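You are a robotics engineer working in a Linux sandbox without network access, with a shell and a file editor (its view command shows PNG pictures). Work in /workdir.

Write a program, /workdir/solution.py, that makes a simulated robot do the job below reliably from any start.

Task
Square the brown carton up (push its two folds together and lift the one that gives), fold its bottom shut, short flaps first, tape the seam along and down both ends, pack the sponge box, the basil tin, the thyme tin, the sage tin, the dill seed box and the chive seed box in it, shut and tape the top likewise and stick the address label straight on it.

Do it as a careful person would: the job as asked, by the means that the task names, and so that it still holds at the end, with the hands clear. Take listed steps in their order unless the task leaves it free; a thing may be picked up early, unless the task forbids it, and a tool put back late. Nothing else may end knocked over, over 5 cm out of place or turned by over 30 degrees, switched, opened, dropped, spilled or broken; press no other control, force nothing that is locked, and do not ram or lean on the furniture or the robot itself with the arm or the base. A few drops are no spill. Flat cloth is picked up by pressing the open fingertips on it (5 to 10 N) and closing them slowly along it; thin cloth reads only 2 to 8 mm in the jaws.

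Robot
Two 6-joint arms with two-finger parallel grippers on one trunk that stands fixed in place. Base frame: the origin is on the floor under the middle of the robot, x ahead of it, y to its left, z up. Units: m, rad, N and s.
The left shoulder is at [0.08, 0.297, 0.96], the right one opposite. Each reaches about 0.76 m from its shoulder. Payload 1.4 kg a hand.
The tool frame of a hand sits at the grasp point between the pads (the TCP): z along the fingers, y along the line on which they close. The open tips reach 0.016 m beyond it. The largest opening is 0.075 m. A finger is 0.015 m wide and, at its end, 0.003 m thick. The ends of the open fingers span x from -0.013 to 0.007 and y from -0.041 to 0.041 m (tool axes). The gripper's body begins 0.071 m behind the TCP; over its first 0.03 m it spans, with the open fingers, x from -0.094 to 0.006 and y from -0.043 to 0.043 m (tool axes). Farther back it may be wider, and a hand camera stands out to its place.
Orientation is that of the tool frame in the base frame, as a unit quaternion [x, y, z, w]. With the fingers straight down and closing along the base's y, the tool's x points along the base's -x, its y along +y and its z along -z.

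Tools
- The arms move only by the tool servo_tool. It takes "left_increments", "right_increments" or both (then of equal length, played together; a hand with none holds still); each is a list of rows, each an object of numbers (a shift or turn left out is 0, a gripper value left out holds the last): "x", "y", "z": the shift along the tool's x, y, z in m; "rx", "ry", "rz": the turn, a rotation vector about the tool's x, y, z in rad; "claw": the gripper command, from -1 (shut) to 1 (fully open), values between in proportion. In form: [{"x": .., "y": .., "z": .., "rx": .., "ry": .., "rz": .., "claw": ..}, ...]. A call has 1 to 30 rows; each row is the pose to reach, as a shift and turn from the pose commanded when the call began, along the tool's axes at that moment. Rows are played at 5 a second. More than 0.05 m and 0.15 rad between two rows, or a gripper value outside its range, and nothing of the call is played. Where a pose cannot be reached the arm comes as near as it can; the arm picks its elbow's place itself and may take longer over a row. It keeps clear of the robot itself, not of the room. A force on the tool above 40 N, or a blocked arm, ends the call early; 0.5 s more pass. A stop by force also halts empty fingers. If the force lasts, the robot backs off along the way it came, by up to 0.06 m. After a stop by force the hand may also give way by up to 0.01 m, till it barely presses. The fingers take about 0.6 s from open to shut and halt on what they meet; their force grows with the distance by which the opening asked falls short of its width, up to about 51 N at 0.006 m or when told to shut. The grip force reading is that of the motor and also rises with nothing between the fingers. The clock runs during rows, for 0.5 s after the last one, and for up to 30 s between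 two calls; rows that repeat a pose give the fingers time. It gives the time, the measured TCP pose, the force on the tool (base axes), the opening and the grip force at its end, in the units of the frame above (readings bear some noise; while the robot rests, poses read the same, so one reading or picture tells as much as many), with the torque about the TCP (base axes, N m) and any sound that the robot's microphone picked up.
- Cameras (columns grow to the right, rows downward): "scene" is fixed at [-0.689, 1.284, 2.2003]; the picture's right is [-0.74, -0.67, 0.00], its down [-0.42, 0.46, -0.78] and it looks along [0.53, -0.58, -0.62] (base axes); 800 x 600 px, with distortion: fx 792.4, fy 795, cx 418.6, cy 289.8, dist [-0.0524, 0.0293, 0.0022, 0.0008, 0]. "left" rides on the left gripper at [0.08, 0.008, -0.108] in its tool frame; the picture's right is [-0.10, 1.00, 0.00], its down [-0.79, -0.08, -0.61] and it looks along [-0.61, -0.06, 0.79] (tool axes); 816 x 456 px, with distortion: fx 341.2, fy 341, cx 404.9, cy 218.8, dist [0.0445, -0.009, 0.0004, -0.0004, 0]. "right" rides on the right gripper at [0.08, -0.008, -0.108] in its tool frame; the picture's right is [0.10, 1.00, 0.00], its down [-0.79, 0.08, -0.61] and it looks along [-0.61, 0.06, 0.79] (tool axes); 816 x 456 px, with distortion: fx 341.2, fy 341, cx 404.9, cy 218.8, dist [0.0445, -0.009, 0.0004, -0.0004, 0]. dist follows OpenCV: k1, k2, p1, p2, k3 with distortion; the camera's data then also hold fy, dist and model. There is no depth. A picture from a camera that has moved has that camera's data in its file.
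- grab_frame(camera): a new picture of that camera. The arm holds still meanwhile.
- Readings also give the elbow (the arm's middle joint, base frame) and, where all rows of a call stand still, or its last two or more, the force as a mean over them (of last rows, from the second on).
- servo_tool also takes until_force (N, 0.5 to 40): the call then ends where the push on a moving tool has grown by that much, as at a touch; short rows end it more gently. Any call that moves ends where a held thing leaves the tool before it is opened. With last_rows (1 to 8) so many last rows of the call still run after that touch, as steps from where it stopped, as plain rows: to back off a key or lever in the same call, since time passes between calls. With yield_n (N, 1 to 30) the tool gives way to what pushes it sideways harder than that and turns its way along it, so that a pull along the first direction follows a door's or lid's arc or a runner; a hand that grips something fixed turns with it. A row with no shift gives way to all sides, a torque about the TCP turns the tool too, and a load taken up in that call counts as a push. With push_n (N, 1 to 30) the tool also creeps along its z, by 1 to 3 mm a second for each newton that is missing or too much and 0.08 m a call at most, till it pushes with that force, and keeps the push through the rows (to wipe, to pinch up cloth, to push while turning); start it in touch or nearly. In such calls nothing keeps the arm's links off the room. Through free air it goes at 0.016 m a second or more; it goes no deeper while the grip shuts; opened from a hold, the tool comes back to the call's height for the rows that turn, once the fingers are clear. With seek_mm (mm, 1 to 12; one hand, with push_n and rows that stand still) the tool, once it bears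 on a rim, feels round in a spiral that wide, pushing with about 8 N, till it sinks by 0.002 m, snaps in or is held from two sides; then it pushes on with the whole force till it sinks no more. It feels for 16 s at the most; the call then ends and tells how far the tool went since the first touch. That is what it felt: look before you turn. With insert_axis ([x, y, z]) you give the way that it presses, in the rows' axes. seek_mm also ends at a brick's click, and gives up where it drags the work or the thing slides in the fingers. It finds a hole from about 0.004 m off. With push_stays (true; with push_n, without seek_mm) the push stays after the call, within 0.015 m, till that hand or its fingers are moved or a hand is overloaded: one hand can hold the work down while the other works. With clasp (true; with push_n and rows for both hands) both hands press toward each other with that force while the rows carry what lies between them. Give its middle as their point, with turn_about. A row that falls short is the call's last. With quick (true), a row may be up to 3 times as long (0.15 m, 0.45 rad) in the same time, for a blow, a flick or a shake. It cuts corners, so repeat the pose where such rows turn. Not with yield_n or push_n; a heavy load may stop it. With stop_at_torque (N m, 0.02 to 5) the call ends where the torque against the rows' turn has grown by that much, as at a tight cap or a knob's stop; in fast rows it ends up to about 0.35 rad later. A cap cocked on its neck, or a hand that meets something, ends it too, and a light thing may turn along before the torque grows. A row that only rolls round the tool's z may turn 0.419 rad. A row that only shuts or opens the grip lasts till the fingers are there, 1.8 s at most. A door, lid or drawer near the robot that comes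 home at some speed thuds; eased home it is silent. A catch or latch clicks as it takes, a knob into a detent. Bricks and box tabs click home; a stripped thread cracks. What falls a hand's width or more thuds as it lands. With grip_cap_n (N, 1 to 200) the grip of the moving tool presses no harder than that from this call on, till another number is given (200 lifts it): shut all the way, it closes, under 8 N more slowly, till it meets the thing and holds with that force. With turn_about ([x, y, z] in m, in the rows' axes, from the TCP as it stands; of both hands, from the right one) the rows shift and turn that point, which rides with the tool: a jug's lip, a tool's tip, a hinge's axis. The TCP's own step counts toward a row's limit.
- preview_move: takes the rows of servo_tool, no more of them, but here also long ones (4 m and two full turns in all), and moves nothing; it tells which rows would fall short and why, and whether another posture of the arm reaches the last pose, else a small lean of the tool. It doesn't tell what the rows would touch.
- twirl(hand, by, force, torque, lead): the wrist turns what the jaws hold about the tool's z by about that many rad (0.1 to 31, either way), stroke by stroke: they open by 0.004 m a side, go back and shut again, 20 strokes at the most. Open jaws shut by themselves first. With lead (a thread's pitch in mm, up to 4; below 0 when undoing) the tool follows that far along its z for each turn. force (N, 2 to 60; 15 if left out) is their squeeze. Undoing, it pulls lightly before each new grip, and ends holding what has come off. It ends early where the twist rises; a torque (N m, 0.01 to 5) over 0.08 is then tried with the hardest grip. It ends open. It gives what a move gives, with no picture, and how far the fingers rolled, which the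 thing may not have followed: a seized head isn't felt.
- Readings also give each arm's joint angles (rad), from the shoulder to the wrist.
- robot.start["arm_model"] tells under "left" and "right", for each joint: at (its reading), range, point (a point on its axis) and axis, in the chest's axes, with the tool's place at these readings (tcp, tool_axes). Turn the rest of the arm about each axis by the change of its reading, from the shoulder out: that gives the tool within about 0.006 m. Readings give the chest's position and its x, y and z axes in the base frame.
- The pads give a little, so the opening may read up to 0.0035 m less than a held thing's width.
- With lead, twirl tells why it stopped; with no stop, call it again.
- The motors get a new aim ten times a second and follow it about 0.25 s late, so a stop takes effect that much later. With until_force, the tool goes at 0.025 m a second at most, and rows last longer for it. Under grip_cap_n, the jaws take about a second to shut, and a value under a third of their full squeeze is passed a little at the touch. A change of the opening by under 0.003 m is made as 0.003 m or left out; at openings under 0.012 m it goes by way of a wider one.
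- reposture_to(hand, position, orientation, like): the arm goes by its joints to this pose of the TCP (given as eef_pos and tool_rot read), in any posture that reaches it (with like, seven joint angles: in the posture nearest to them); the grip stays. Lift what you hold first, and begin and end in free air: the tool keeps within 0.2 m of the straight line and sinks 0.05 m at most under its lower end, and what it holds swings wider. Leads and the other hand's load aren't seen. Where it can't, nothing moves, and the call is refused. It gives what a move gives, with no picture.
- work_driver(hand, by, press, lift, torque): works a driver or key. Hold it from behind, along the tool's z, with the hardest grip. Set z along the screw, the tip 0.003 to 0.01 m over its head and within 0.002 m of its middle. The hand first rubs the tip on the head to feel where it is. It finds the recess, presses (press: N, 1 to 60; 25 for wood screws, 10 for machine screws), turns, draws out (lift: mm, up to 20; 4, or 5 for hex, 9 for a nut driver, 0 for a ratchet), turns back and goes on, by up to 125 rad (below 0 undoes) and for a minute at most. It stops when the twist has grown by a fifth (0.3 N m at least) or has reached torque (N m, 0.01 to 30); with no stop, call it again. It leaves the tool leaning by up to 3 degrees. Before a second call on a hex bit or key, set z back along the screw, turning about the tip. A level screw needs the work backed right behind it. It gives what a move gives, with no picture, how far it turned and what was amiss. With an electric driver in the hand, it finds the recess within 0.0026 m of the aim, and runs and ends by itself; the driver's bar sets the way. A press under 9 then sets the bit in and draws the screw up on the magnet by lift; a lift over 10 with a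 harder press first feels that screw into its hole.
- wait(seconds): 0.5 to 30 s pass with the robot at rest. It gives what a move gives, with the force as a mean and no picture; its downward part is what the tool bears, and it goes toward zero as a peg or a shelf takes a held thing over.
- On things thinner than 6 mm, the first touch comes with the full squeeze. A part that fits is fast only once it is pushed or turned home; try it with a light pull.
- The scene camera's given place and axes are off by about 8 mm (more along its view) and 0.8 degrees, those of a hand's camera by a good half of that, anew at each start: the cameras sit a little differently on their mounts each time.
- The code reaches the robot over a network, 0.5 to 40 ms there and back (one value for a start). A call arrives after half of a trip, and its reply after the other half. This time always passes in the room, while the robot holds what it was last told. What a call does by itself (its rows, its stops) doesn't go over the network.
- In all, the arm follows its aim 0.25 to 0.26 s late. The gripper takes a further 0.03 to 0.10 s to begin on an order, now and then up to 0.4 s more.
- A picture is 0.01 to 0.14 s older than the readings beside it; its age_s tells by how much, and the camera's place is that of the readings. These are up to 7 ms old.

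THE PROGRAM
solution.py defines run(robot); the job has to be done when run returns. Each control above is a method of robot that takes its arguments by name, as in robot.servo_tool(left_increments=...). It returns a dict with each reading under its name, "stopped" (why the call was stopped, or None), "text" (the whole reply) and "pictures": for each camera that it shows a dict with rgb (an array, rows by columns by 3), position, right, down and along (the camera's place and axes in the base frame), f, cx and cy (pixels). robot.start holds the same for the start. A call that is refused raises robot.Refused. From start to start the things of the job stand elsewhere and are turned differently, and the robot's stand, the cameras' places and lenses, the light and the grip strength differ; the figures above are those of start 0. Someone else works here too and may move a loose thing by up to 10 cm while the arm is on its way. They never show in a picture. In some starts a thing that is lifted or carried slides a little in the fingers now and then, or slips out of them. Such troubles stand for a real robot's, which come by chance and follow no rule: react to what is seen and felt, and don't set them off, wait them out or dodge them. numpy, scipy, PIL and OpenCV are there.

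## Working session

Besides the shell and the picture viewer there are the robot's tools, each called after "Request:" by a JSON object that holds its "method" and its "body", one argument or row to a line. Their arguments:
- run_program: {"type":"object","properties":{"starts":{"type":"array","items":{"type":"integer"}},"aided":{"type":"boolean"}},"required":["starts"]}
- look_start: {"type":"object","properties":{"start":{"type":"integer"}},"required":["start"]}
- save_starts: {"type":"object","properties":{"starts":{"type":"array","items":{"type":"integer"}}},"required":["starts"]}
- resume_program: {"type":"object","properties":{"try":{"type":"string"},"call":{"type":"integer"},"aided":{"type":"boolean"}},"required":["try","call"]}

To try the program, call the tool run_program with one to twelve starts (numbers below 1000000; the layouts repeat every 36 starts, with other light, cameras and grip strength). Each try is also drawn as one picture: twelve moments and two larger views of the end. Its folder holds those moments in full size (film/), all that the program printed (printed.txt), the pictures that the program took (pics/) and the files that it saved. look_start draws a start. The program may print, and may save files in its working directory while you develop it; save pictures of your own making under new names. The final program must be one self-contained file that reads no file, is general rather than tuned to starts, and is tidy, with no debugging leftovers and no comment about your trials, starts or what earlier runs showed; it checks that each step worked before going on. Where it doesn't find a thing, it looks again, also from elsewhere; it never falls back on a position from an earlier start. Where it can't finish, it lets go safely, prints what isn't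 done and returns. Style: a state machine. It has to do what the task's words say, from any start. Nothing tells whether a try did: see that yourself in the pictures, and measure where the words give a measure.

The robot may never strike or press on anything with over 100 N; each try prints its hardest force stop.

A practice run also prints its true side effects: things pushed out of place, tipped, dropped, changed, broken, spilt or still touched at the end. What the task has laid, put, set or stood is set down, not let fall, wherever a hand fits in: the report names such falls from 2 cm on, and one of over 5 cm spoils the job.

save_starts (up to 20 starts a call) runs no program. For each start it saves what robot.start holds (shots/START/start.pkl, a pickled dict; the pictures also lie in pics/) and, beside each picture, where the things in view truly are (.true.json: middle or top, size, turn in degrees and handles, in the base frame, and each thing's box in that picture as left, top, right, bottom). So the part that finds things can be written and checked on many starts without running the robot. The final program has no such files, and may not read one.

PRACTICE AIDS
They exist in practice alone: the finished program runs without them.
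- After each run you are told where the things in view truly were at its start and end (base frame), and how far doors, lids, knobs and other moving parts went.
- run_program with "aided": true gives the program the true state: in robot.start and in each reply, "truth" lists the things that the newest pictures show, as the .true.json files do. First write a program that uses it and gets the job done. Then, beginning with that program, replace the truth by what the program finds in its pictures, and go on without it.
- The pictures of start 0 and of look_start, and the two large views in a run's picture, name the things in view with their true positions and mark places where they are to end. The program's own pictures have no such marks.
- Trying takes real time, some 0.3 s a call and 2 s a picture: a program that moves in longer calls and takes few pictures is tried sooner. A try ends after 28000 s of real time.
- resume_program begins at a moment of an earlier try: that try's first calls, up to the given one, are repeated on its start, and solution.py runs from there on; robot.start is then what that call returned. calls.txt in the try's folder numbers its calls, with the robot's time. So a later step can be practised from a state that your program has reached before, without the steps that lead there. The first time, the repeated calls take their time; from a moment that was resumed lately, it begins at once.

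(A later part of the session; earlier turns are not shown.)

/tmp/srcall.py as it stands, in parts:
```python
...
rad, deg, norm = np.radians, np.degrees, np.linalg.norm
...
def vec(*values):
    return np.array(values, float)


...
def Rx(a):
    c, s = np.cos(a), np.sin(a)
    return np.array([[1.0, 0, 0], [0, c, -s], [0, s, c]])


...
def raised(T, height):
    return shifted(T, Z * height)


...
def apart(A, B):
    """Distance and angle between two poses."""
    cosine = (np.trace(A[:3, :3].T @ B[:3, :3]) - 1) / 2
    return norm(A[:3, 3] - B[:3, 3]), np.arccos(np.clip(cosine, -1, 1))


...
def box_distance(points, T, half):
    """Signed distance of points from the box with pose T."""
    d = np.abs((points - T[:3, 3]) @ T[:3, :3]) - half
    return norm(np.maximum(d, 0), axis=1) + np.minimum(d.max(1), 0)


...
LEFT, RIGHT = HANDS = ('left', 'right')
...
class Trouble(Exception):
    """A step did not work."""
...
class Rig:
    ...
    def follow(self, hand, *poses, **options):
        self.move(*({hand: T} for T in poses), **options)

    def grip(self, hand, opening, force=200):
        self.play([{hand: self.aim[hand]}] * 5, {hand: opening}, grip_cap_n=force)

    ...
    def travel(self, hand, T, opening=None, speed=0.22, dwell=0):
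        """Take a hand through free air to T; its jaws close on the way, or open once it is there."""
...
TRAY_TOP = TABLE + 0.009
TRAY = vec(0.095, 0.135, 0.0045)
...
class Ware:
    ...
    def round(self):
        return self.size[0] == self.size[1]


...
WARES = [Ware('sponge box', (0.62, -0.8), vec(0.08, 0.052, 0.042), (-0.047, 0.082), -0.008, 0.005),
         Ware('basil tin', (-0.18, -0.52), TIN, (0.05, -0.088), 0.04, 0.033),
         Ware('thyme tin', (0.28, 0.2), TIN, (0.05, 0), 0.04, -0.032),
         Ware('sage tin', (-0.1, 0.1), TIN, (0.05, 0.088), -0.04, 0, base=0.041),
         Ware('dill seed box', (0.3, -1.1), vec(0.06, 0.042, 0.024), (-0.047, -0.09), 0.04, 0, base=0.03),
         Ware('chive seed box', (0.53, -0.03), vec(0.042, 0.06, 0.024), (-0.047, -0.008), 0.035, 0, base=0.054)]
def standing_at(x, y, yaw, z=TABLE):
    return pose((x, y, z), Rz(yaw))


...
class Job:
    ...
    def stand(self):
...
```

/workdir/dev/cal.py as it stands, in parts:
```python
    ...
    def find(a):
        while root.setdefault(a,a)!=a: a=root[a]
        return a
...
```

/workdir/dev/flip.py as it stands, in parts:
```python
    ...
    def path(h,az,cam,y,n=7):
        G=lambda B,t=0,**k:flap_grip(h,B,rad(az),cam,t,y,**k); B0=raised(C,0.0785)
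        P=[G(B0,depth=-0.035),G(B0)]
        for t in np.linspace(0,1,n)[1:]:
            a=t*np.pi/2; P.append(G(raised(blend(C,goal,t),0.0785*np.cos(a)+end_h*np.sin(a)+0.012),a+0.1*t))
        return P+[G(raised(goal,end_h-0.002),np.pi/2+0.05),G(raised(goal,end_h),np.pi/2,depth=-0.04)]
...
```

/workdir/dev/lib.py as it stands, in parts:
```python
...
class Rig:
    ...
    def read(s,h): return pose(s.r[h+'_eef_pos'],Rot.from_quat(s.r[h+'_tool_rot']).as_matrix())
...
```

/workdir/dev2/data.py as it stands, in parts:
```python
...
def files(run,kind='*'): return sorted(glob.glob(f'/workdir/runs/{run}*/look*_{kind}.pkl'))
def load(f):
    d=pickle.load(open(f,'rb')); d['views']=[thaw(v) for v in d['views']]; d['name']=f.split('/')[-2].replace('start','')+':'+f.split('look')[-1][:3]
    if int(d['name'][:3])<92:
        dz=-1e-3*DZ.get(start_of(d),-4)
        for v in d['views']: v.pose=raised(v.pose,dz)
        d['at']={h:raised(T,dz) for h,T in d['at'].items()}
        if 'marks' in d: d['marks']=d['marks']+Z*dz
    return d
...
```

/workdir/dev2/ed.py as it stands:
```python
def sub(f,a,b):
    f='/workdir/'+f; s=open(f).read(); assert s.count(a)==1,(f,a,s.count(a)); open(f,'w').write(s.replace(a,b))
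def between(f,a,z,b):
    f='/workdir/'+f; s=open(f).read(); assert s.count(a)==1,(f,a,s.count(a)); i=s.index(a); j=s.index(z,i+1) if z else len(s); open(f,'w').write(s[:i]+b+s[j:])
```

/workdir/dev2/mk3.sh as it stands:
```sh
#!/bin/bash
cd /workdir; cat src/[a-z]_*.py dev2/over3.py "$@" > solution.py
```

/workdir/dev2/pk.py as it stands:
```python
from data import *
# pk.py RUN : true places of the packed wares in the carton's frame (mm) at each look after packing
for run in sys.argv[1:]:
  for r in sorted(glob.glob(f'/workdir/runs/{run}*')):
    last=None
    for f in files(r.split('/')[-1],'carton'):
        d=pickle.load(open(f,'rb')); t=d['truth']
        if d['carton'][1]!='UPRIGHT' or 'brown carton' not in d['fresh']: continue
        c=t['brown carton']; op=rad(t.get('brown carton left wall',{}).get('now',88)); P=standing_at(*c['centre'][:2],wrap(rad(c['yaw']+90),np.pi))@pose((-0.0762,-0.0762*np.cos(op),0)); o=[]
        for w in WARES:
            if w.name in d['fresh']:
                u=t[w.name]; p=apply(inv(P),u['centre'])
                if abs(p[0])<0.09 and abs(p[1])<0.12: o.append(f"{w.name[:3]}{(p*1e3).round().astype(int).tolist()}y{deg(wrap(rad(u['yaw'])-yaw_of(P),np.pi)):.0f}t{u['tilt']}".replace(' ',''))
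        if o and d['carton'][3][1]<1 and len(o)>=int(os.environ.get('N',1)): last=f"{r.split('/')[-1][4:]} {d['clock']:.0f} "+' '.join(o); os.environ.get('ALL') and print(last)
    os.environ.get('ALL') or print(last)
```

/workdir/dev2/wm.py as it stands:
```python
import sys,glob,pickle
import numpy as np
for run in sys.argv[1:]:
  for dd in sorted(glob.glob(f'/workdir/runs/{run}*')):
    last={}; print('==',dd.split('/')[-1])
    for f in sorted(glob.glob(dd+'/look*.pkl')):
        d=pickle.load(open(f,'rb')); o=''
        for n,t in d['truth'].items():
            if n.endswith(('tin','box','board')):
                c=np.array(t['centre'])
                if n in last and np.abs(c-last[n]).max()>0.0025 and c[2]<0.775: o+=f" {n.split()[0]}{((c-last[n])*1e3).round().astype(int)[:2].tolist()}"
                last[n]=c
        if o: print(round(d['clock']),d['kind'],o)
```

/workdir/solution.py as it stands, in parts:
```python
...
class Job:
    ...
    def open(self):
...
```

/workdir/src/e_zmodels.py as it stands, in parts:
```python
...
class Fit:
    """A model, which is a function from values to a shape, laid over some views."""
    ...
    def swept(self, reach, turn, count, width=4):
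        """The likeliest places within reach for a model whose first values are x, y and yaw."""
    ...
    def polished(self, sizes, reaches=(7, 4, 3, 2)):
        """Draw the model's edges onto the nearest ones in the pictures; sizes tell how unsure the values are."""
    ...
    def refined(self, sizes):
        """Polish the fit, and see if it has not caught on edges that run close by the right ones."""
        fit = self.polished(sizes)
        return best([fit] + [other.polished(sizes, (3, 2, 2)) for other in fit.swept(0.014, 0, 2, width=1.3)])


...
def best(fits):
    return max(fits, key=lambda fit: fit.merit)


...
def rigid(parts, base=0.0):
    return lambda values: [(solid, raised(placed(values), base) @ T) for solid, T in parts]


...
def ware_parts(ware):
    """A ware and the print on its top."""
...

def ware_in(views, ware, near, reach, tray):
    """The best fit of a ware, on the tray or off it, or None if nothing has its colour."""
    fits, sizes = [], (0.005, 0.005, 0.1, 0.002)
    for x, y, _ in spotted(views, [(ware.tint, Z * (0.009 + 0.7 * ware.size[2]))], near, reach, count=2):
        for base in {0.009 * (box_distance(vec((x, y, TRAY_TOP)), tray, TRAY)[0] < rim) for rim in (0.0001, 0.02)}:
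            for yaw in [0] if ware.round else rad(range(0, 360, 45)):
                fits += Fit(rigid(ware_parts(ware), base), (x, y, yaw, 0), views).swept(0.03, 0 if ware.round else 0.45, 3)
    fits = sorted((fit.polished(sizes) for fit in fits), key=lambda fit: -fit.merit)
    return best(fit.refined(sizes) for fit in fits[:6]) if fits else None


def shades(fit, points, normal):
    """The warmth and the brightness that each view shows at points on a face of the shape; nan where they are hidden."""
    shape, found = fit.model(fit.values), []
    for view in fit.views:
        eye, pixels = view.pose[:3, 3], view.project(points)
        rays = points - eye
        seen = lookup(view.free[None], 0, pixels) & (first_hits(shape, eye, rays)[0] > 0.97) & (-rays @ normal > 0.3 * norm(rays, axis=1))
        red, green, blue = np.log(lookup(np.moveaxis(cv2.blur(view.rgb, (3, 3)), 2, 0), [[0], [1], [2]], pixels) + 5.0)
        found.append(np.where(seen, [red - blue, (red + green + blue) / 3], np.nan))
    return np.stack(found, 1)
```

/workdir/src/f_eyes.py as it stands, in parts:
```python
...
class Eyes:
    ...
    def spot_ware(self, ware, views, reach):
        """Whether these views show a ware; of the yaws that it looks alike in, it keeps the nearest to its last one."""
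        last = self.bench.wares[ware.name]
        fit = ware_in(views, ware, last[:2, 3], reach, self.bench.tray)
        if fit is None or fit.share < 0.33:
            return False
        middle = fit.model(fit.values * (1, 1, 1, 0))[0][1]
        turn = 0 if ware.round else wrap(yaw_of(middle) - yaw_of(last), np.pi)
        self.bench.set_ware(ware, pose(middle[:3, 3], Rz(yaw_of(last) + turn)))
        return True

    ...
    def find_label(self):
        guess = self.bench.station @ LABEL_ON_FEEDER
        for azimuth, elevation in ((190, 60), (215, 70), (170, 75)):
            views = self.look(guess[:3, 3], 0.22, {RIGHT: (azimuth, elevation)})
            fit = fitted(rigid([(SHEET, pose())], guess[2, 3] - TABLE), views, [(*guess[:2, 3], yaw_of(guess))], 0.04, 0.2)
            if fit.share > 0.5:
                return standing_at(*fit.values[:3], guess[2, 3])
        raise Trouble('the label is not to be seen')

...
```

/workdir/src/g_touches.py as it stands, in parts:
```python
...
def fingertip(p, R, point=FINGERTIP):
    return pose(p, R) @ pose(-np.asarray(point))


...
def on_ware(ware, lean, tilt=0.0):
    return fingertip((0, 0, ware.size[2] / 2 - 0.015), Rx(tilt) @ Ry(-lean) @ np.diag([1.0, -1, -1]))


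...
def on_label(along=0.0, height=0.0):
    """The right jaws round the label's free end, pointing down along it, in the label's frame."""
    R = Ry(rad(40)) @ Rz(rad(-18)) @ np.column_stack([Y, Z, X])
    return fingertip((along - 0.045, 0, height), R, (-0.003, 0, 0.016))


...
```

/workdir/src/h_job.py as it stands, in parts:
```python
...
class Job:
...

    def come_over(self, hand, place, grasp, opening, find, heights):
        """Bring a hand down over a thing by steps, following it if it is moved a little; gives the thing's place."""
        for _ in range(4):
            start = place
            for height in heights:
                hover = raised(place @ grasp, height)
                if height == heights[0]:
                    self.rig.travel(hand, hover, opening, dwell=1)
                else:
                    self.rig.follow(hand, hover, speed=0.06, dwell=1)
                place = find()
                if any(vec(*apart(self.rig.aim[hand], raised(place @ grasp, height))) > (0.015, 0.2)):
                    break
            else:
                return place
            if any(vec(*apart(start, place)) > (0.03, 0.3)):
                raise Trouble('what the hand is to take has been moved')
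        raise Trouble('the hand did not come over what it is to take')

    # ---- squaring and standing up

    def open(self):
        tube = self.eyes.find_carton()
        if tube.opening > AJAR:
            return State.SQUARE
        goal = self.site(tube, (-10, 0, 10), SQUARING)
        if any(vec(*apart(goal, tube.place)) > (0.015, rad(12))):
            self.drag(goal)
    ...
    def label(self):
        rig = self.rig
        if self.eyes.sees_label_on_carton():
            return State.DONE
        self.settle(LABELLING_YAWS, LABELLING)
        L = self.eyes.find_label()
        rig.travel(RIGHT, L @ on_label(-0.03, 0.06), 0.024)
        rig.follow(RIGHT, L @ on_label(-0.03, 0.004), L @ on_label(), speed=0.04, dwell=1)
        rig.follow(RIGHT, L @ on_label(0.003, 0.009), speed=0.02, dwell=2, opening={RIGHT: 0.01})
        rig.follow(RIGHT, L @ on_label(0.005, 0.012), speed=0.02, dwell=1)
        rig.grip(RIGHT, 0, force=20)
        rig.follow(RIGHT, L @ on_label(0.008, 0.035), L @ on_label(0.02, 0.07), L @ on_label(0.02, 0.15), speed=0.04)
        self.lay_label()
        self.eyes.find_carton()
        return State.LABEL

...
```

```bash
cd /workdir && echo hanging; cat runs/1[01]*/log.txt | grep '# hanging' | awk '{print $6}' | sort | tr '\n' ' '; echo; echo label; cat runs/1[01]*/log.txt | grep '# label' | awk '{print $4":"$6}' | sort | tr '\n' ' '; echo; grep -l "slip.*label" runs/1[01]*/printed.txt; awk '$1>=1150 && $1<=1300' runs/115_start75/log.txt | grep -vE ' look:' | sed -E 's/[lrbf][TBW]-?[0-9]+ //g; s/\|(gun|label) \[[^]]*\] -?[0-9]+ [0-9]+//g; s/r\[[^]]*\]F\[[^]]*\]w[0-9]+//' | cut -c1-190 | grep -B8 -A6 TROUBLE; python3 dev2/an.py 115
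```

```text
hanging
0.18 0.18 0.18 0.18 0.19 0.19 0.56 0.62 0.64 0.64 0.65 0.65 0.65 0.66 0.66 0.66 0.66 0.66 0.66 0.66 0.67 0.67 0.67 0.67 0.67 0.67 0.68 0.68 
label
n1:0.52 n1:0.75 n1:0.75 n1:0.75 n1:0.75 n1:0.75 n1:0.78 n1:0.78 n1:0.78 n1:0.78 n1:0.79 n1:0.79 n1:0.79 n1:0.79 n1:0.80 n1:0.80 n1:0.80 n1:0.80 n1:0.81 n1:0.81 n1:0.81 n1:0.81 n1:0.82 n1:0.82 n1:0.83 n2:0.51 n2:0.52 n2:0.54 n2:0.54 n3:0.26 n3:0.41 
runs/112_start11/printed.txt
runs/115_start42/printed.txt
1221.3 pick:2329 |carton [0.528, 0.081, 0.792] -109 90   l[495, 369, 826]F[3, 1, 1]w72 
1221.3 # ware n1 share 0.56 cpu 1 thyme tin moved [-1, 1, 0] ERR [2, 2] 0 
1223.3 pick:2329 |carton [0.528, 0.081, 0.792] -109 90   l[496, 368, 797]F[-1, 0, 2]w72 
1223.3 # ware n1 share 0.57 cpu 1 thyme tin moved [0, 0, 0] ERR [2, 1] 0 
1225.7 pick:2331 |carton [0.528, 0.081, 0.792] -109 90   l[495, 367, 767]F[3, 1, 0]w72 
1228.8 pick:2332 |carton [0.528, 0.081, 0.792] -109 90   l[496, 368, 766]F[0, 1, 1]w49 
1229.9 pick:2338 |carton [0.528, 0.081, 0.792] -109 90   l[497, 368, 822]F[2, -1, -4]w49 
1236.7 stow:2381 |carton [0.528, 0.081, 0.792] -109 90   l[457, 118, 964]F[1, 0, 0]w49 
1236.7 # confirm n2 share 0.00 cpu 2  TROUBLE
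1236.7 # TROUBLE the carton seems to have been moved
1239.6 back_off:538 |carton [0.528, 0.081, 0.792] -109 90   l[458, 143, 993]F[2, -2, 1]w49 
1246.3 put_ware:2358 |carton [0.528, 0.081, 0.792] -109 90   l[497, 368, 825]F[8, 0, 0]w49 
1248.2 put_ware:2359 |carton [0.528, 0.081, 0.792] -109 90   l[496, 369, 768]F[1, -1, 2]w49 
1250.0 release_ware:2365 |carton [0.528, 0.081, 0.792] -109 90   l[495, 368, 767]F[2, 0, 0]w72 
1251.1 release_ware:2366 |carton [0.528, 0.081, 0.792] -109 90   l[495, 368, 814]F[0, -1, -2]w72 
1268.0 # carton n2 share 0.44 cpu 3 UPRIGHT [0.45  0.101] yaw -19 open 87 [-4. -1.  9.  1.] dz 2 vs guess [1, -50, 0] ERR [-4, -3, 0]  87 [-1.  1.  1. -0.] 
== 115_start40
   197 carton n2 0.61 TUBE [0.427 0.113] yaw 16 open 2 [-0 -0 -0 0.] vs guess [1, 1, 0] ERR [-7, 3, 0] 2 [0 0 0 0.]
   230 carton n2 0.64 TUBE [0.472 0.122] yaw -3 open 3 [-0 -0 -0 0.] vs guess [-16, -1, 7] ERR [-7, 0, 0] 2 [0 0 0 0.]
   631 gun n1 0.57 moved [3, -1, -1] ERR [7, 2, 1]
   641 put_gun:2152 STOP stopped in row 9 (right hand): the force on the tool changed by as much as was asked; the commanded pose now lies on the row'
   718 hold 0.57 [-3.2 -3.3 0.7 0.4]
   875 ends bareFalse[.39,.4,.4,.57,.54,.51]
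   1103.1 # TROUBLE the hand missed the basil tin
   1139 ware n1 0.54 basil tin moved [-3, 3, 0] ERR [-1, 7] 0
   1177 ware n2 0.62 basil tin moved [3, -2, 0] ERR [0, 6] 0
   1187 ware n2 0.62 basil tin moved [1, -1, 0] ERR [1, 6] 0
   1196 ware n2 0.59 basil tin moved [-1, 0, 0] ERR [0, 6] 0
   1206 ware n2 0.59 basil tin moved [0, 0, 0] ERR [0, 6] 0
   1206.1 # TROUBLE the hand did not come over what it is to take
   1243 ware n2 0.53 basil tin moved [-1, 1, 0] ERR [-1, 7] 0
   1251 ware n2 0.51 basil tin moved [0, -1, 0] ERR [-1, 6] 0
   1258 ware n2 0.51 basil tin moved [-1, 0, 0] ERR [-1, 6] 0
   1265 ware n2 0.57 basil tin moved [0, 0, 0] ERR [-1, 6] 0
   1265.8 # TROUBLE the hand did not come over what it is to take
   1310 ware n2 0.52 basil tin moved [0, 0, 0] ERR [-1, 6] 0
   1318 ware n2 0.53 basil tin moved [0, 1, 0] ERR [-1, 6] 0
   1325 ware n2 0.54 basil tin moved [0, 0, 0] ERR [-1, 6] 0
   1332 ware n2 0.52 basil tin moved [1, 0, 0] ERR [-1, 6] 0
   1332.7 # TROUBLE the hand did not come over what it is to take
   1379 ware n2 0.52 basil tin moved [0, 0, 0] ERR [-1, 6] 0
   1386 ware n2 0.53 basil tin moved [0, 0, 0] ERR [-1, 6] 0
   1393 ware n2 0.55 basil tin moved [0, 0, 0] ERR [-1, 6] 0
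   1400 ware n2 0.50 basil tin moved [-1, -1, 0] ERR [-1, 6] 0
   1400.8 # TROUBLE the hand did not come over what it is to take
   1445 ware n2 0.51 basil tin moved [0, 1, 0] ERR [-1, 6] 0
   1452 ware n2 0.52 basil tin moved [0, -1, 0] ERR [-1, 6] 0
   1460 ware n2 0.56 basil tin moved [0, 1, 0] ERR [-1, 6] 0
   1467 ware n2 0.54 basil tin moved [0, 0, 0] ERR [0, 6] 0
   1467.3 # TROUBLE the hand did not come over what it is to take
   1511 ware n2 0.56 basil tin moved [-1, 0, 0] ERR [-1, 6] 0
   1518 ware n2 0.56 basil tin moved [0, 0, 0] ERR [-1, 6] 0
   1525 ware n2 0.53 basil tin moved [0, 0, 0] ERR [-1, 6] 0
   1532 ware n2 0.54 basil tin moved [0, 0, 0] ERR [-1, 6] 0
   1532.9 # TROUBLE the hand did not come over what it is to take
   fold_long2 pack2 pack3 pack4 pack5 pack6 pack7 return_gun8 | min share {'carton': 0.4, 'gun': 0.5, 'ends': 0.52, 'wares': 0.59, 'ware': 0.45}
== 115_start41
   585 gun n1 0.60 moved [3, 0, -1] ERR [7, 2, 1]
   677 hold 0.53 [-3.7 -2.9 -0.1 0.3]
   841 ends bareFalse[.43,.42,.36,.54,.53,.57]
   1174 ware n2 0.58 sage tin moved [-1, 89, 0] ERR [-1, 4] 0
   1174.2 # TROUBLE what the hand is to take has been moved
   1695 hold 0.52 [-2.8 -2.7 0.5 0.2]
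   1857 ends bareFalse[.35,.3,.46,.54,.53,.55]
   1924 hanging 0.62 [ 4.8 2.8 0.5 4.1 47.4]
   fold_long2 fold_long2 | min share {'carton': 0.43, 'gun': 0.53, 'ends': 0.56, 'wares': 0.58, 'ware': 0.49, 'label': 0.75}
== 115_start42
   631 hold 0.54 [-1.2 -2.1 -0.7 0.4]
   786 ends bareFalse[.41,.58,.43,.52,.58,.57]
   1580 hold 0.48 [-3.8 -2.8 -1.1 0.4]
   1730 ends bareFalse[.4,.31,.39,.56,.57,.61]
   1778 label:2413 STOP stopped in row 1 (right hand) 40 N
   1778.4 # TROUBLE a hand met something
   1804 label n3 0.26 TROUBLE
   1804.8 # TROUBLE the label is not to be seen
   1865 hanging 0.18 [ 12. 14.3 -10.6 10.3 51.7] TROUBLE
   1865.5 # TROUBLE the hand missed the label
   1907 label:2411 STOP stopped in row 5 (right hand): the held thing left the tool; the commanded pose is now the measured one
   1927 hanging 0.18 [ 12. 13.8 -10.2 0.4 51.8] TROUBLE
   1927.4 # TROUBLE the hand missed the label
   1986 hanging 0.19 [ 1.9 12.6 -10.8 -7.4 50.5] TROUBLE
   1986.7 # TROUBLE the hand missed the label
   2015 label n3 0.41 TROUBLE
   2015.7 # TROUBLE the label is not to be seen
   2077 hanging 0.18 [ 12. 16. -10.9 10. 51.7] TROUBLE
   2077.8 # TROUBLE the hand missed the label
   2135 hanging 0.19 [ 12. 14.7 -10.5 0.3 51.7] TROUBLE
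   2135.1 # TROUBLE the hand missed the label
   fold_long2 fold_long2 label2 label3 label4 label5 label6 label7 return_gun8 | min share {'carton': 0.41, 'gun': 0.46, 'ends': 0.55, 'wares': 0.48, 'ware': 0.46, 'label': 0.26}
== 115_start45
   442 carton n2 0.51 BOTTOM_UP [ 0.452 -0.012] yaw 11 open 83 [-4 -3 3 -1.] vs guess [7, -32, 1] ERR [0, 2, 0] 84 [ 1 -1 0 -0.]
   781 hold 0.57 [-1.4 -0.2 -0.1 -0. ]
   944 ends bareFalse[.42,.36,.34,.46,.49,.51]
   1280 ware n2 0.48 sage tin moved [-1, 87, 0] ERR [-3, -1] 0
   1280.5 # TROUBLE what the hand is to take has been moved
   1827 hold 0.54 [-3.9 -5.2 3.8 0.5]
   1979 ends bareFalse[.34,.33,.54,.55,.53,.59]
   2001 put_gun:2152 STOP stopped in row 5 (right hand): the force on the tool changed by as much as was asked; the commanded pose now lies on the row'
   2044 hanging 0.66 [ 3.8 5.4 -0.2 5.4 52. ]
   open2 fold_long2 fold_long2 | min share {'carton': 0.4, 'gun': 0.5, 'ends': 0.54, 'wares': 0.58, 'ware': 0.46, 'label': 0.78}
== 115_start75
   336 carton n2 0.38 TUBE [ 0.464 -0.072] yaw -6 open 89 [-0 -0 0 0.] vs guess [-6, -14, 3] ERR [-8, -2, 2] 88 [0 0 0 0.]
   397 carton n2 0.45 BOTTOM_UP [ 0.449 -0.026] yaw 10 open 85 [-3 -0 3 -3.] vs guess [5, -27, 0] ERR [-1, 1, 0] 85 [ 1 0 0 -0.]
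   709 hold 0.57 [-3.3 -1.6 0.6 1. ]
   878 ends bareFalse[.36,.82,.54,.56,.57,.56]
   1084 ware n1 0.42 sponge box moved [25, 0, 0] ERR [28, 0] -0
   1156 ware n2 0.59 basil tin moved [1, 0, 0] ERR [4, 0] 0
   1236 confirm n2 0.00 TROUBLE
   1236.7 # TROUBLE the carton seems to have been moved
   1268 carton n2 0.44 UPRIGHT [0.45 0.101] yaw -19 open 87 [-4 -1 9 1.] vs guess [1, -50, 0] ERR [-4, -3, 0] 87 [-1 1 1 -0.]
   1928 hold 0.48 [-1. -1.1 -0.2 1.1]
   2092 ends bareFalse[nan,nan,nan,.58,.57,.6]
   2106 gun n1 0.59 moved [6, 0, 0] ERR [8, 6, 0]
   2159 hanging 0.65 [ 5.6 4.4 1.1 4.6 47.1]
   fold_long2 fold_long2 | min share {'carton': 0.38, 'gun': 0.45, 'ends': 0.53, 'wares': 0.53, 'ware': 0.42, 'label': 0.78}
```

```bash
cd /workdir && awk '$1>=1060 && $1<=1165' runs/115_start75/log.txt | grep -vE ' look:' | sed -E 's/[lrbf][TBW]-?[0-9]+ //g; s/\|(gun|label|carton) \[[^]]*\] -?[0-9]+ [0-9]+//g; s/r\[[^]]*\]F\[[^]]*\]w[0-9]+//' | cut -c1-150; dev2/py dev2/wm.py 115_start75;  dev2/py dev2/pk.py 115
```

```text
1060.7 back_off:538    l[323, -98, 844]F[-1, 4, -2]w74 
1062.1 back_off:538    l[306, -80, 874]F[3, -5, 0]w74 
1072.7 # wares n2 share 0.60 cpu 3  
1081.9 pick:2329    l[342, -81, 828]F[-2, 4, 2]w74 
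1081.9 # ware n1 share 0.77 cpu 1 sponge box moved [2, 1, 0] ERR [4, 1] -1 
1084.4 pick:2329    l[339, -81, 799]F[-1, 1, 2]w74 
1084.4 # ware n1 share 0.42 cpu 1 sponge box moved [25, 0, 0] ERR [28, 0] -0 
1087.0 pick:2329    l[313, -82, 825]F[3, -4, 0]w74 
1087.0 # ware n1 share 0.76 cpu 1 sponge box moved [-25, 1, 0] ERR [3, 1] -1 
1089.4 pick:2329    l[340, -81, 828]F[-4, 4, 0]w74 
1089.4 # ware n1 share 0.76 cpu 1 sponge box moved [-2, -2, 0] ERR [2, -1] -1 
1091.8 pick:2329    l[341, -78, 799]F[-1, 0, 1]w74 
1091.8 # ware n1 share 0.73 cpu 1 sponge box moved [0, 0, 0] ERR [1, -1] -0 
1094.6 pick:2331    l[341, -78, 767]F[-1, 1, 2]w74 
1097.8 pick:2332    l[340, -79, 767]F[0, 0, 2]w51 
1098.9 pick:2338    l[341, -79, 824]F[1, 0, -2]w51 
1105.2 stow:2381    l[451, 108, 982]F[-6, 2, -3]w51 
1105.2 # confirm n2 share 0.00 cpu 1  
1108.7 stow:2384   l[453, 110, 852]F[-1, 0, 1]w51 
1111.2 stow:2385   l[440, 98, 789]F[-6, 4, 1]w51 
1112.9 stow:2387   l[440, 98, 789]F[-1, 1, 2]w60 
1115.2 stow:2388   l[453, 109, 852]F[5, -3, 1]w60 
1117.1 stow:2390   l[453, 109, 853]F[-1, 1, 0]w0 
1122.5 stow:2391   l[452, 109, 817]F[0, -1, -1]w0 
1125.0 stow:2395    l[451, 109, 979]F[3, -1, -1]w0 
1141.7 # carton n2 share 0.45 cpu 3 UPRIGHT [0.451 0.102] yaw -19 open 88 [-4. -1.  5.  1.] dz 1 vs guess [1, -1, 0] ERR [-4, -2, 0]  87 [-1.  1.  1. 
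1141.7 # STATE pack 0
1148.9 pack:2301    l[359, 240, 980]F[0, -1, 0]w75 
1152.1 pick:2329    l[499, 457, 827]F[-3, -3, 1]w72 
1156.9 # ware n2 share 0.59 cpu 1 basil tin moved [1, 0, 0] ERR [4, 0] 0 
1160.0 pick:2329    l[499, 458, 827]F[-5, -3, 0]w72 
1160.0 # ware n1 share 0.44 cpu 1 basil tin moved [-1, 1, 0] ERR [3, 1] 0 
1162.0 pick:2329    l[499, 457, 796]F[-1, 0, 1]w72 
1162.0 # ware n1 share 0.44 cpu 1 basil tin moved [0, 0, 0] ERR [3, 1] 0 
1164.2 pick:2331    l[499, 456, 766]F[-1, 0, 2]w72 
== 115_start75
1073 wares  sponge[-249, -363]
1142 carton  sponge[-36, 13]
1209 carton  basil[48, -12]
1268 carton  thyme[40, 247]
1336 carton  thyme[29, -60]
1431 wares  dill[-118, -135]
1591 carton  sponge[-14, -211] basil[-21, -172] thyme[6, -175]
1787 carton  sponge[-5, -2] basil[-7, 2] thyme[-5, 1]
1896 carton  sponge[45, -10] basil[8, 29] thyme[39, 46]
2086 carton  sponge[-9, 26] basil[27, -14] thyme[-3, -28]
start40 1549 spo[-41,6,27]y-88t3
start41 1442 spo[-43,4,27]y-89t3 bas[39,28,22]y39t6 thy[45,-28,23]y1t7 sag[-49,-3,63]y9t3 dil[41,2,51]y-86t0 chi[37,4,75]y-1t0
start42 1354 spo[-41,3,27]y-87t3 bas[43,25,22]y-13t6 thy[45,-28,23]y87t7 sag[-47,0,63]y-80t3 dil[45,4,51]y-87t1 chi[40,3,75]y-3t1
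start45 1585 spo[-43,7,27]y-89t3 bas[46,28,22]y-17t6 thy[46,-27,22]y-5t7 sag[-46,-2,63]y10t3 dil[45,6,51]y-88t1 chi[38,1,75]y0t1
start75 1671 spo[-43,7,27]y89t3 bas[46,29,22]y-60t6 thy[42,-31,23]y88t8 sag[-41,-1,63]y-77t3 dil[43,2,51]y89t0 chi[34,2,75]y-2t0
```

```bash
cd /workdir && python3 - <<'E'
import sys; sys.path.insert(0,'dev2')
from ed import *
between('src/e_zmodels.py',"def ware_in(","def shades(",'''def ware_in(views, ware, last, reach, tray, others):
    """The best fit of a ware at its last place or where its colour shows, on the tray or off it, but not where others stand."""
    fits, sizes = [], (0.005, 0.005, 0.1, 0.002)
    for x, y, _ in [last, *spotted(views, [(ware.tint, Z * (0.009 + 0.7 * ware.size[2]))], last, reach, count=2)]:
        for base in {0.009 * (box_distance(vec((x, y, TRAY_TOP)), tray, TRAY)[0] < rim) for rim in (0.0001, 0.02)}:
            for yaw in [0] if ware.round else rad(range(0, 360, 45)):
                fits += Fit(rigid(ware_parts(ware), base), (x, y, yaw, 0), views).swept(0.03, 0 if ware.round else 0.45, 3)
    fits = [fit for fit in (fit.polished(sizes) for fit in fits) if all(norm(fit.values[:2] - other[:2]) > 0.03 for other in others)]
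    return best(fit.refined(sizes) for fit in sorted(fits, key=lambda fit: -fit.merit)[:6]) if fits else None


''')
sub('src/f_eyes.py',"""        last = self.bench.wares[ware.name]
        fit = ware_in(views, ware, last[:2, 3], reach, self.bench.tray)
""","""        last = self.bench.wares[ware.name]
        others = [T[:3, 3] for name, T in self.bench.wares.items() if name != ware.name and name in self.bench.obstacles]
        fit = ware_in(views, ware, last[:3, 3], reach, self.bench.tray, others)
""")
sub('src/f_eyes.py',"            if fit.share > 0.5:\n                return standing_at(*fit.values[:3], guess[2, 3])","            if fit.share > 0.6:\n                return standing_at(*fit.values[:3], guess[2, 3])")
E
cat > /tmp/v3.py <<'E'
from data import *
import collections
rng=np.random.default_rng(0); part=int(sys.argv[1]); S=collections.defaultdict(list); J=collections.defaultdict(list); t0=time.time()
_sp=spotted
fs=files('115','ware')+files('112','ware')
for f in fs[part::4]:
    d=load(f); w=[w for w in WARES if w.name==d['args'][0]][0]; last=d['wares0'][w.name]; k=WARES.index(w)
    if w.name not in d['fresh']: continue
    u=vec(*d['truth'][w.name]['centre']); others=[d['wares0'][o.name][:3,3] for o in WARES[k+1:]]
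    spotted=_sp
    fit=ware_in(d['views'][:1],w,last[:3,3],0.13,d['tray'],others); e=norm(fit.values[:2]-u[:2])*1e3 if fit else -1
    if e>9 or fit.share<0.42: print(d['name'],w.name,round(e),fit and round(fit.share,2),'last off',round(norm(last[:2,3]-u[:2])*1e3))
    S[w.name].append(fit.share)
    a=rng.uniform(0,6.28); p=u+rng.uniform(.04,.1)*vec(np.cos(a),np.sin(a),0)
    if all(norm(p[:2]-o[:2])>0.06 for o in others):
        fit=ware_in(d['views'][:1],w,p,0.13,d['tray'],others); e=norm(fit.values[:2]-u[:2])*1e3 if fit else -1
        if e>9: print('  moved',d['name'],w.name,round(e),fit and round(fit.share,2),round(norm(p-u)*1e3))
        spotted=lambda *a,**k:[]
        fit=ware_in(d['views'][:1],w,p,0.13,d['tray'],others)
        if fit and norm(fit.values[:2]-u[:2])>0.012: J[w.name].append(fit.share)
for n in S: print(n,np.round([min(S[n]),np.median(S[n])],2),'junk',np.sort(np.round(J[n],2))[-4:])
print(time.time()-t0)
E
(dev2/py /tmp/v3.py 0 > /tmp/o0 &  dev2/py /tmp/v3.py 1 > /tmp/o1; wait); cat /tmp/o0 /tmp/o1
```

```text
  moved 115_40:053 basil tin 108 0.08 95
  moved 115_40:059 basil tin 103 0.08 84
  moved 115_40:065 basil tin 88 0.06 96
  moved 115_40:071 basil tin 45 0.09 40
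  moved 115_40:077 basil tin 44 0.06 42
  moved 115_40:083 basil tin 42 0.06 51
115_41:050 sage tin 51 0.03 last off 85
  moved 115_41:050 sage tin 59 0.0 65
115_45:053 thyme tin 111 0.1 last off 5
  moved 115_45:053 thyme tin 55 0.13 63
  moved 112_39:083 chive seed box 68 0.23 68
112_39:089 chive seed box 13 0.5 last off 13
  moved 112_39:089 chive seed box 13 0.49 70
112_39:095 chive seed box 13 0.46 last off 9
  moved 112_39:095 chive seed box 13 0.46 87
112_39:099 chive seed box 15 0.47 last off 16
  moved 112_39:099 chive seed box 15 0.48 84
112_39:105 chive seed box 13 0.49 last off 4
  moved 112_39:105 chive seed box 13 0.49 96
112_39:111 chive seed box 16 0.49 last off 15
  moved 112_39:111 chive seed box 16 0.47 84
112_39:117 chive seed box 12 0.48 last off 14
  moved 112_39:117 chive seed box 11 0.49 98
112_39:123 chive seed box 10 0.48 last off 7
  moved 112_39:123 chive seed box 14 0.44 92
112_39:133 chive seed box 16 0.57 last off 10
  moved 112_39:133 chive seed box 16 0.57 98
sponge box [0.71 0.74] junk []
basil tin [0.43 0.56] junk [0.06 0.08 0.08 0.09]
sage tin [0.03 0.53] junk [0.]
dill seed box [0.64 0.72] junk []
thyme tin [0.1  0.55] junk [0.13]
chive seed box [0.46 0.49] junk [0.48 0.49 0.49 0.57]
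92.2475745677948
  moved 115_40:054 basil tin 107 0.04 95
  moved 115_40:060 basil tin 80 0.1 84
  moved 115_40:066 basil tin 101 0.09 96
  moved 115_40:072 basil tin 42 0.07 40
  moved 115_40:078 basil tin 44 0.06 42
  moved 115_40:084 basil tin 40 0.07 51
115_45:056 sage tin 6 0.25 last off 88
112_39:090 chive seed box 14 0.47 last off 13
  moved 112_39:090 chive seed box 10 0.49 70
112_39:096 chive seed box 16 0.51 last off 13
  moved 112_39:096 chive seed box 16 0.5 87
112_39:102 chive seed box 16 0.5 last off 6
  moved 112_39:102 chive seed box 16 0.48 84
112_39:106 chive seed box 13 0.43 last off 14
  moved 112_39:106 chive seed box 13 0.43 96
112_39:112 chive seed box 14 0.49 last off 16
  moved 112_39:112 chive seed box 13 0.5 84
112_39:118 chive seed box 14 0.48 last off 11
  moved 112_39:118 chive seed box 14 0.48 98
112_39:124 chive seed box 12 0.5 last off 10
112_39:130 chive seed box 13 0.51 last off 0
  moved 112_39:130 chive seed box 13 0.51 97
112_39:134 chive seed box 12 0.48 last off 16
  moved 112_39:134 chive seed box 12 0.48 98
sponge box [0.72 0.74] junk []
basil tin [0.44 0.57] junk [0.07 0.07 0.09 0.1 ]
sage tin [0.25 0.53] junk []
chive seed box [0.43 0.51] junk [0.48 0.5  0.5  0.51]
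dill seed box [0.63 0.68] junk []
thyme tin [0.51 0.55] junk []
90.31567597389221
```

```bash
cd /workdir && python3 - <<'E'
import sys; sys.path.insert(0,'dev2')
from ed import *
between('src/h_job.py',"    def come_over(","    # ---- squaring and standing up",'''    def come_over(self, hand, place, grasp, opening, find, heights):
        """Bring a hand down over a thing by steps, following it if it is moved a little; gives the thing's place."""
        rig = self.rig
        for _ in range(4):
            start = place
            rig.travel(hand, raised(place @ grasp, heights[0]), opening, dwell=1)
            for height in heights:
                if height != heights[0]:
                    rig.follow(hand, raised(place @ grasp, height), speed=0.06, dwell=1)
                hover, place = rig.aim[hand], find()
                if any(vec(*apart(start, place)) > (0.015, 0.2)):
                    break
                if apart(hover, rig.aim[hand])[0] > 0.01:
                    rig.travel(hand, raised(place @ grasp, heights[0]), opening, dwell=1)
                    return place
            else:
                return place
            if any(vec(*apart(start, place)) > (0.03, 0.3)):
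                raise Trouble('what the hand is to take has been moved')
        raise Trouble('the hand did not come over what it is to take')

''')
sub('src/g_touches.py',"""    return fingertip((0, 0, ware.size[2] / 2 - 0.015), Rx(tilt)""","""    \"\"\"The left jaws on a ware; tilted sideways they reach deeper, or the upper finger would slip over it.\"\"\"
    return fingertip((0, 0, ware.size[2] / 2 - 0.015 - 0.027 * abs(tilt)), Rx(tilt)""")
sub('src/h_job.py',"""        rig.grip(RIGHT, 0, force=20)
        rig.follow(RIGHT, L @ on_label(0.008, 0.035), L @ on_label(0.02, 0.07), L @ on_label(0.02, 0.15), speed=0.04)
""","""        with contextlib.suppress(Trouble):  # the pinch that frees the label may jolt the hand enough to stop it
            rig.grip(RIGHT, 0, force=20)
        rig.follow(RIGHT, L @ on_label(0.008, 0.035), L @ on_label(0.02, 0.07), L @ on_label(0.02, 0.15), speed=0.04, opening={RIGHT: 0})
""")
E
sed -n 78,92p src/d_sight.py; sed -n 1,77p src/d_sight.py | grep -n "def sharp_edges" -A26
```

```text
        mask, tool = np.ones(self.rgb.shape[:2], 'uint8'), self.pose @ inv(camera_mount(self.hand))
        rim = np.r_[np.eye(3), -np.eye(3), corners((0.58,) * 3)]
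        for part in [carried(tool, part) for part in hand_parts(round(self.opening, 3))[:3]] + self.other_arm:
            local = apply(inv(self.pose), (part[:, None, :3] + (part[:, None, 3:] + 0.002) * rim).reshape(-1, 3))
            local = local[local[:, 2] > 0.01]
            if len(local):
                pixels = local[:, :2] / local[:, 2:] * self.lens.diagonal()[:2] * 1.01 + self.lens[:2, 2]
                cv2.fillConvexPoly(mask, cv2.convexHull(pixels.astype('int32')), 0)
        return cv2.erode(mask, np.ones((7, 7)), borderValue=0) > 0

    def edge_distance(self):
        """For each direction, how far a pixel is from an edge, in quarter pixels."""
        maps = [cv2.distanceTransform((~(edges & self.free)).astype('uint8'), cv2.DIST_L2, 3) for edges in sharp_edges(self.rgb)]
        return np.minimum(4 * np.array(maps), 255).astype('uint8')
17:def sharp_edges(rgb):
18-    """For each direction, the pixels on a sharp edge; the wood's grain and shadows are too soft to count."""
19-    tones = np.log(rgb.astype('float32') + 15) @ np.float32([[0.3, 1, 0.5], [0.5, -1, 0.5], [0.2, 0, -1]])
20-    tones -= cv2.GaussianBlur(tones, (0, 0), 3)
21-    angles = np.arange(BINS) * np.pi / BINS
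22-    slopes = np.array([np.sqrt(cv2.transform(cv2.filter2D(tones, -1, edge_filter(a)) ** 2, np.ones((1, 3)))) for a in angles])
23-    found = []
24-    for angle, slope, facing in zip(angles, slopes, slopes > 0.85 * slopes.max(0)):
25-        grain = cv2.blur(slope, (31, 31))
26-        for _ in range(3):
27-            grain = cv2.blur(np.minimum(slope, 2.2 * grain), (31, 31))
28-        sharpness = slope / (grain + 0.0003)
29-        beside = [cv2.warpAffine(slope, np.float32([[1, 0, side * np.cos(angle)], [0, 1, side * np.sin(angle)]]), slope.shape[::-1])
30-                  for side in (-1, 1)]
31-        lobes = cv2.dilate(slope, (np.abs(edge_filter(angle)) > 0.001).astype('uint8'))
32-        ridge = facing & (sharpness > 2.2) & (slope >= np.maximum(*beside)) & (slope > 0.4 * lobes)
33-        labels = cv2.connectedComponents(ridge.astype('uint8'))[1]
34-        weights = np.bincount(labels[ridge], np.minimum(sharpness[ridge], 6) - 2, labels.max() + 1)
35-        found.append((weights > 14)[labels])
36-    return found
37-
38-
39-class View:
40-    """A hand camera's picture and the pose that it was taken from."""
41-
42-    def __init__(self, picture, hand, q, errors, opening, other_arm):
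43-        self.rgb, self.hand, self.q, self.opening, self.other_arm = picture['rgb'], hand, q, opening, other_arm
```

```bash
cd /workdir && python3 - <<'E'
import sys; sys.path.insert(0,'dev2')
from ed import *
sub('src/d_sight.py',"return np.minimum(4 * np.array(maps), 255).astype('uint8')","return (4 * np.minimum(maps, 63)).astype('uint8')")
E
cp -r src old/src_ctx20; dev2/mk3.sh; python3 -c "import ast;ast.parse(open('solution.py').read())"
```

```text
(no output)
```

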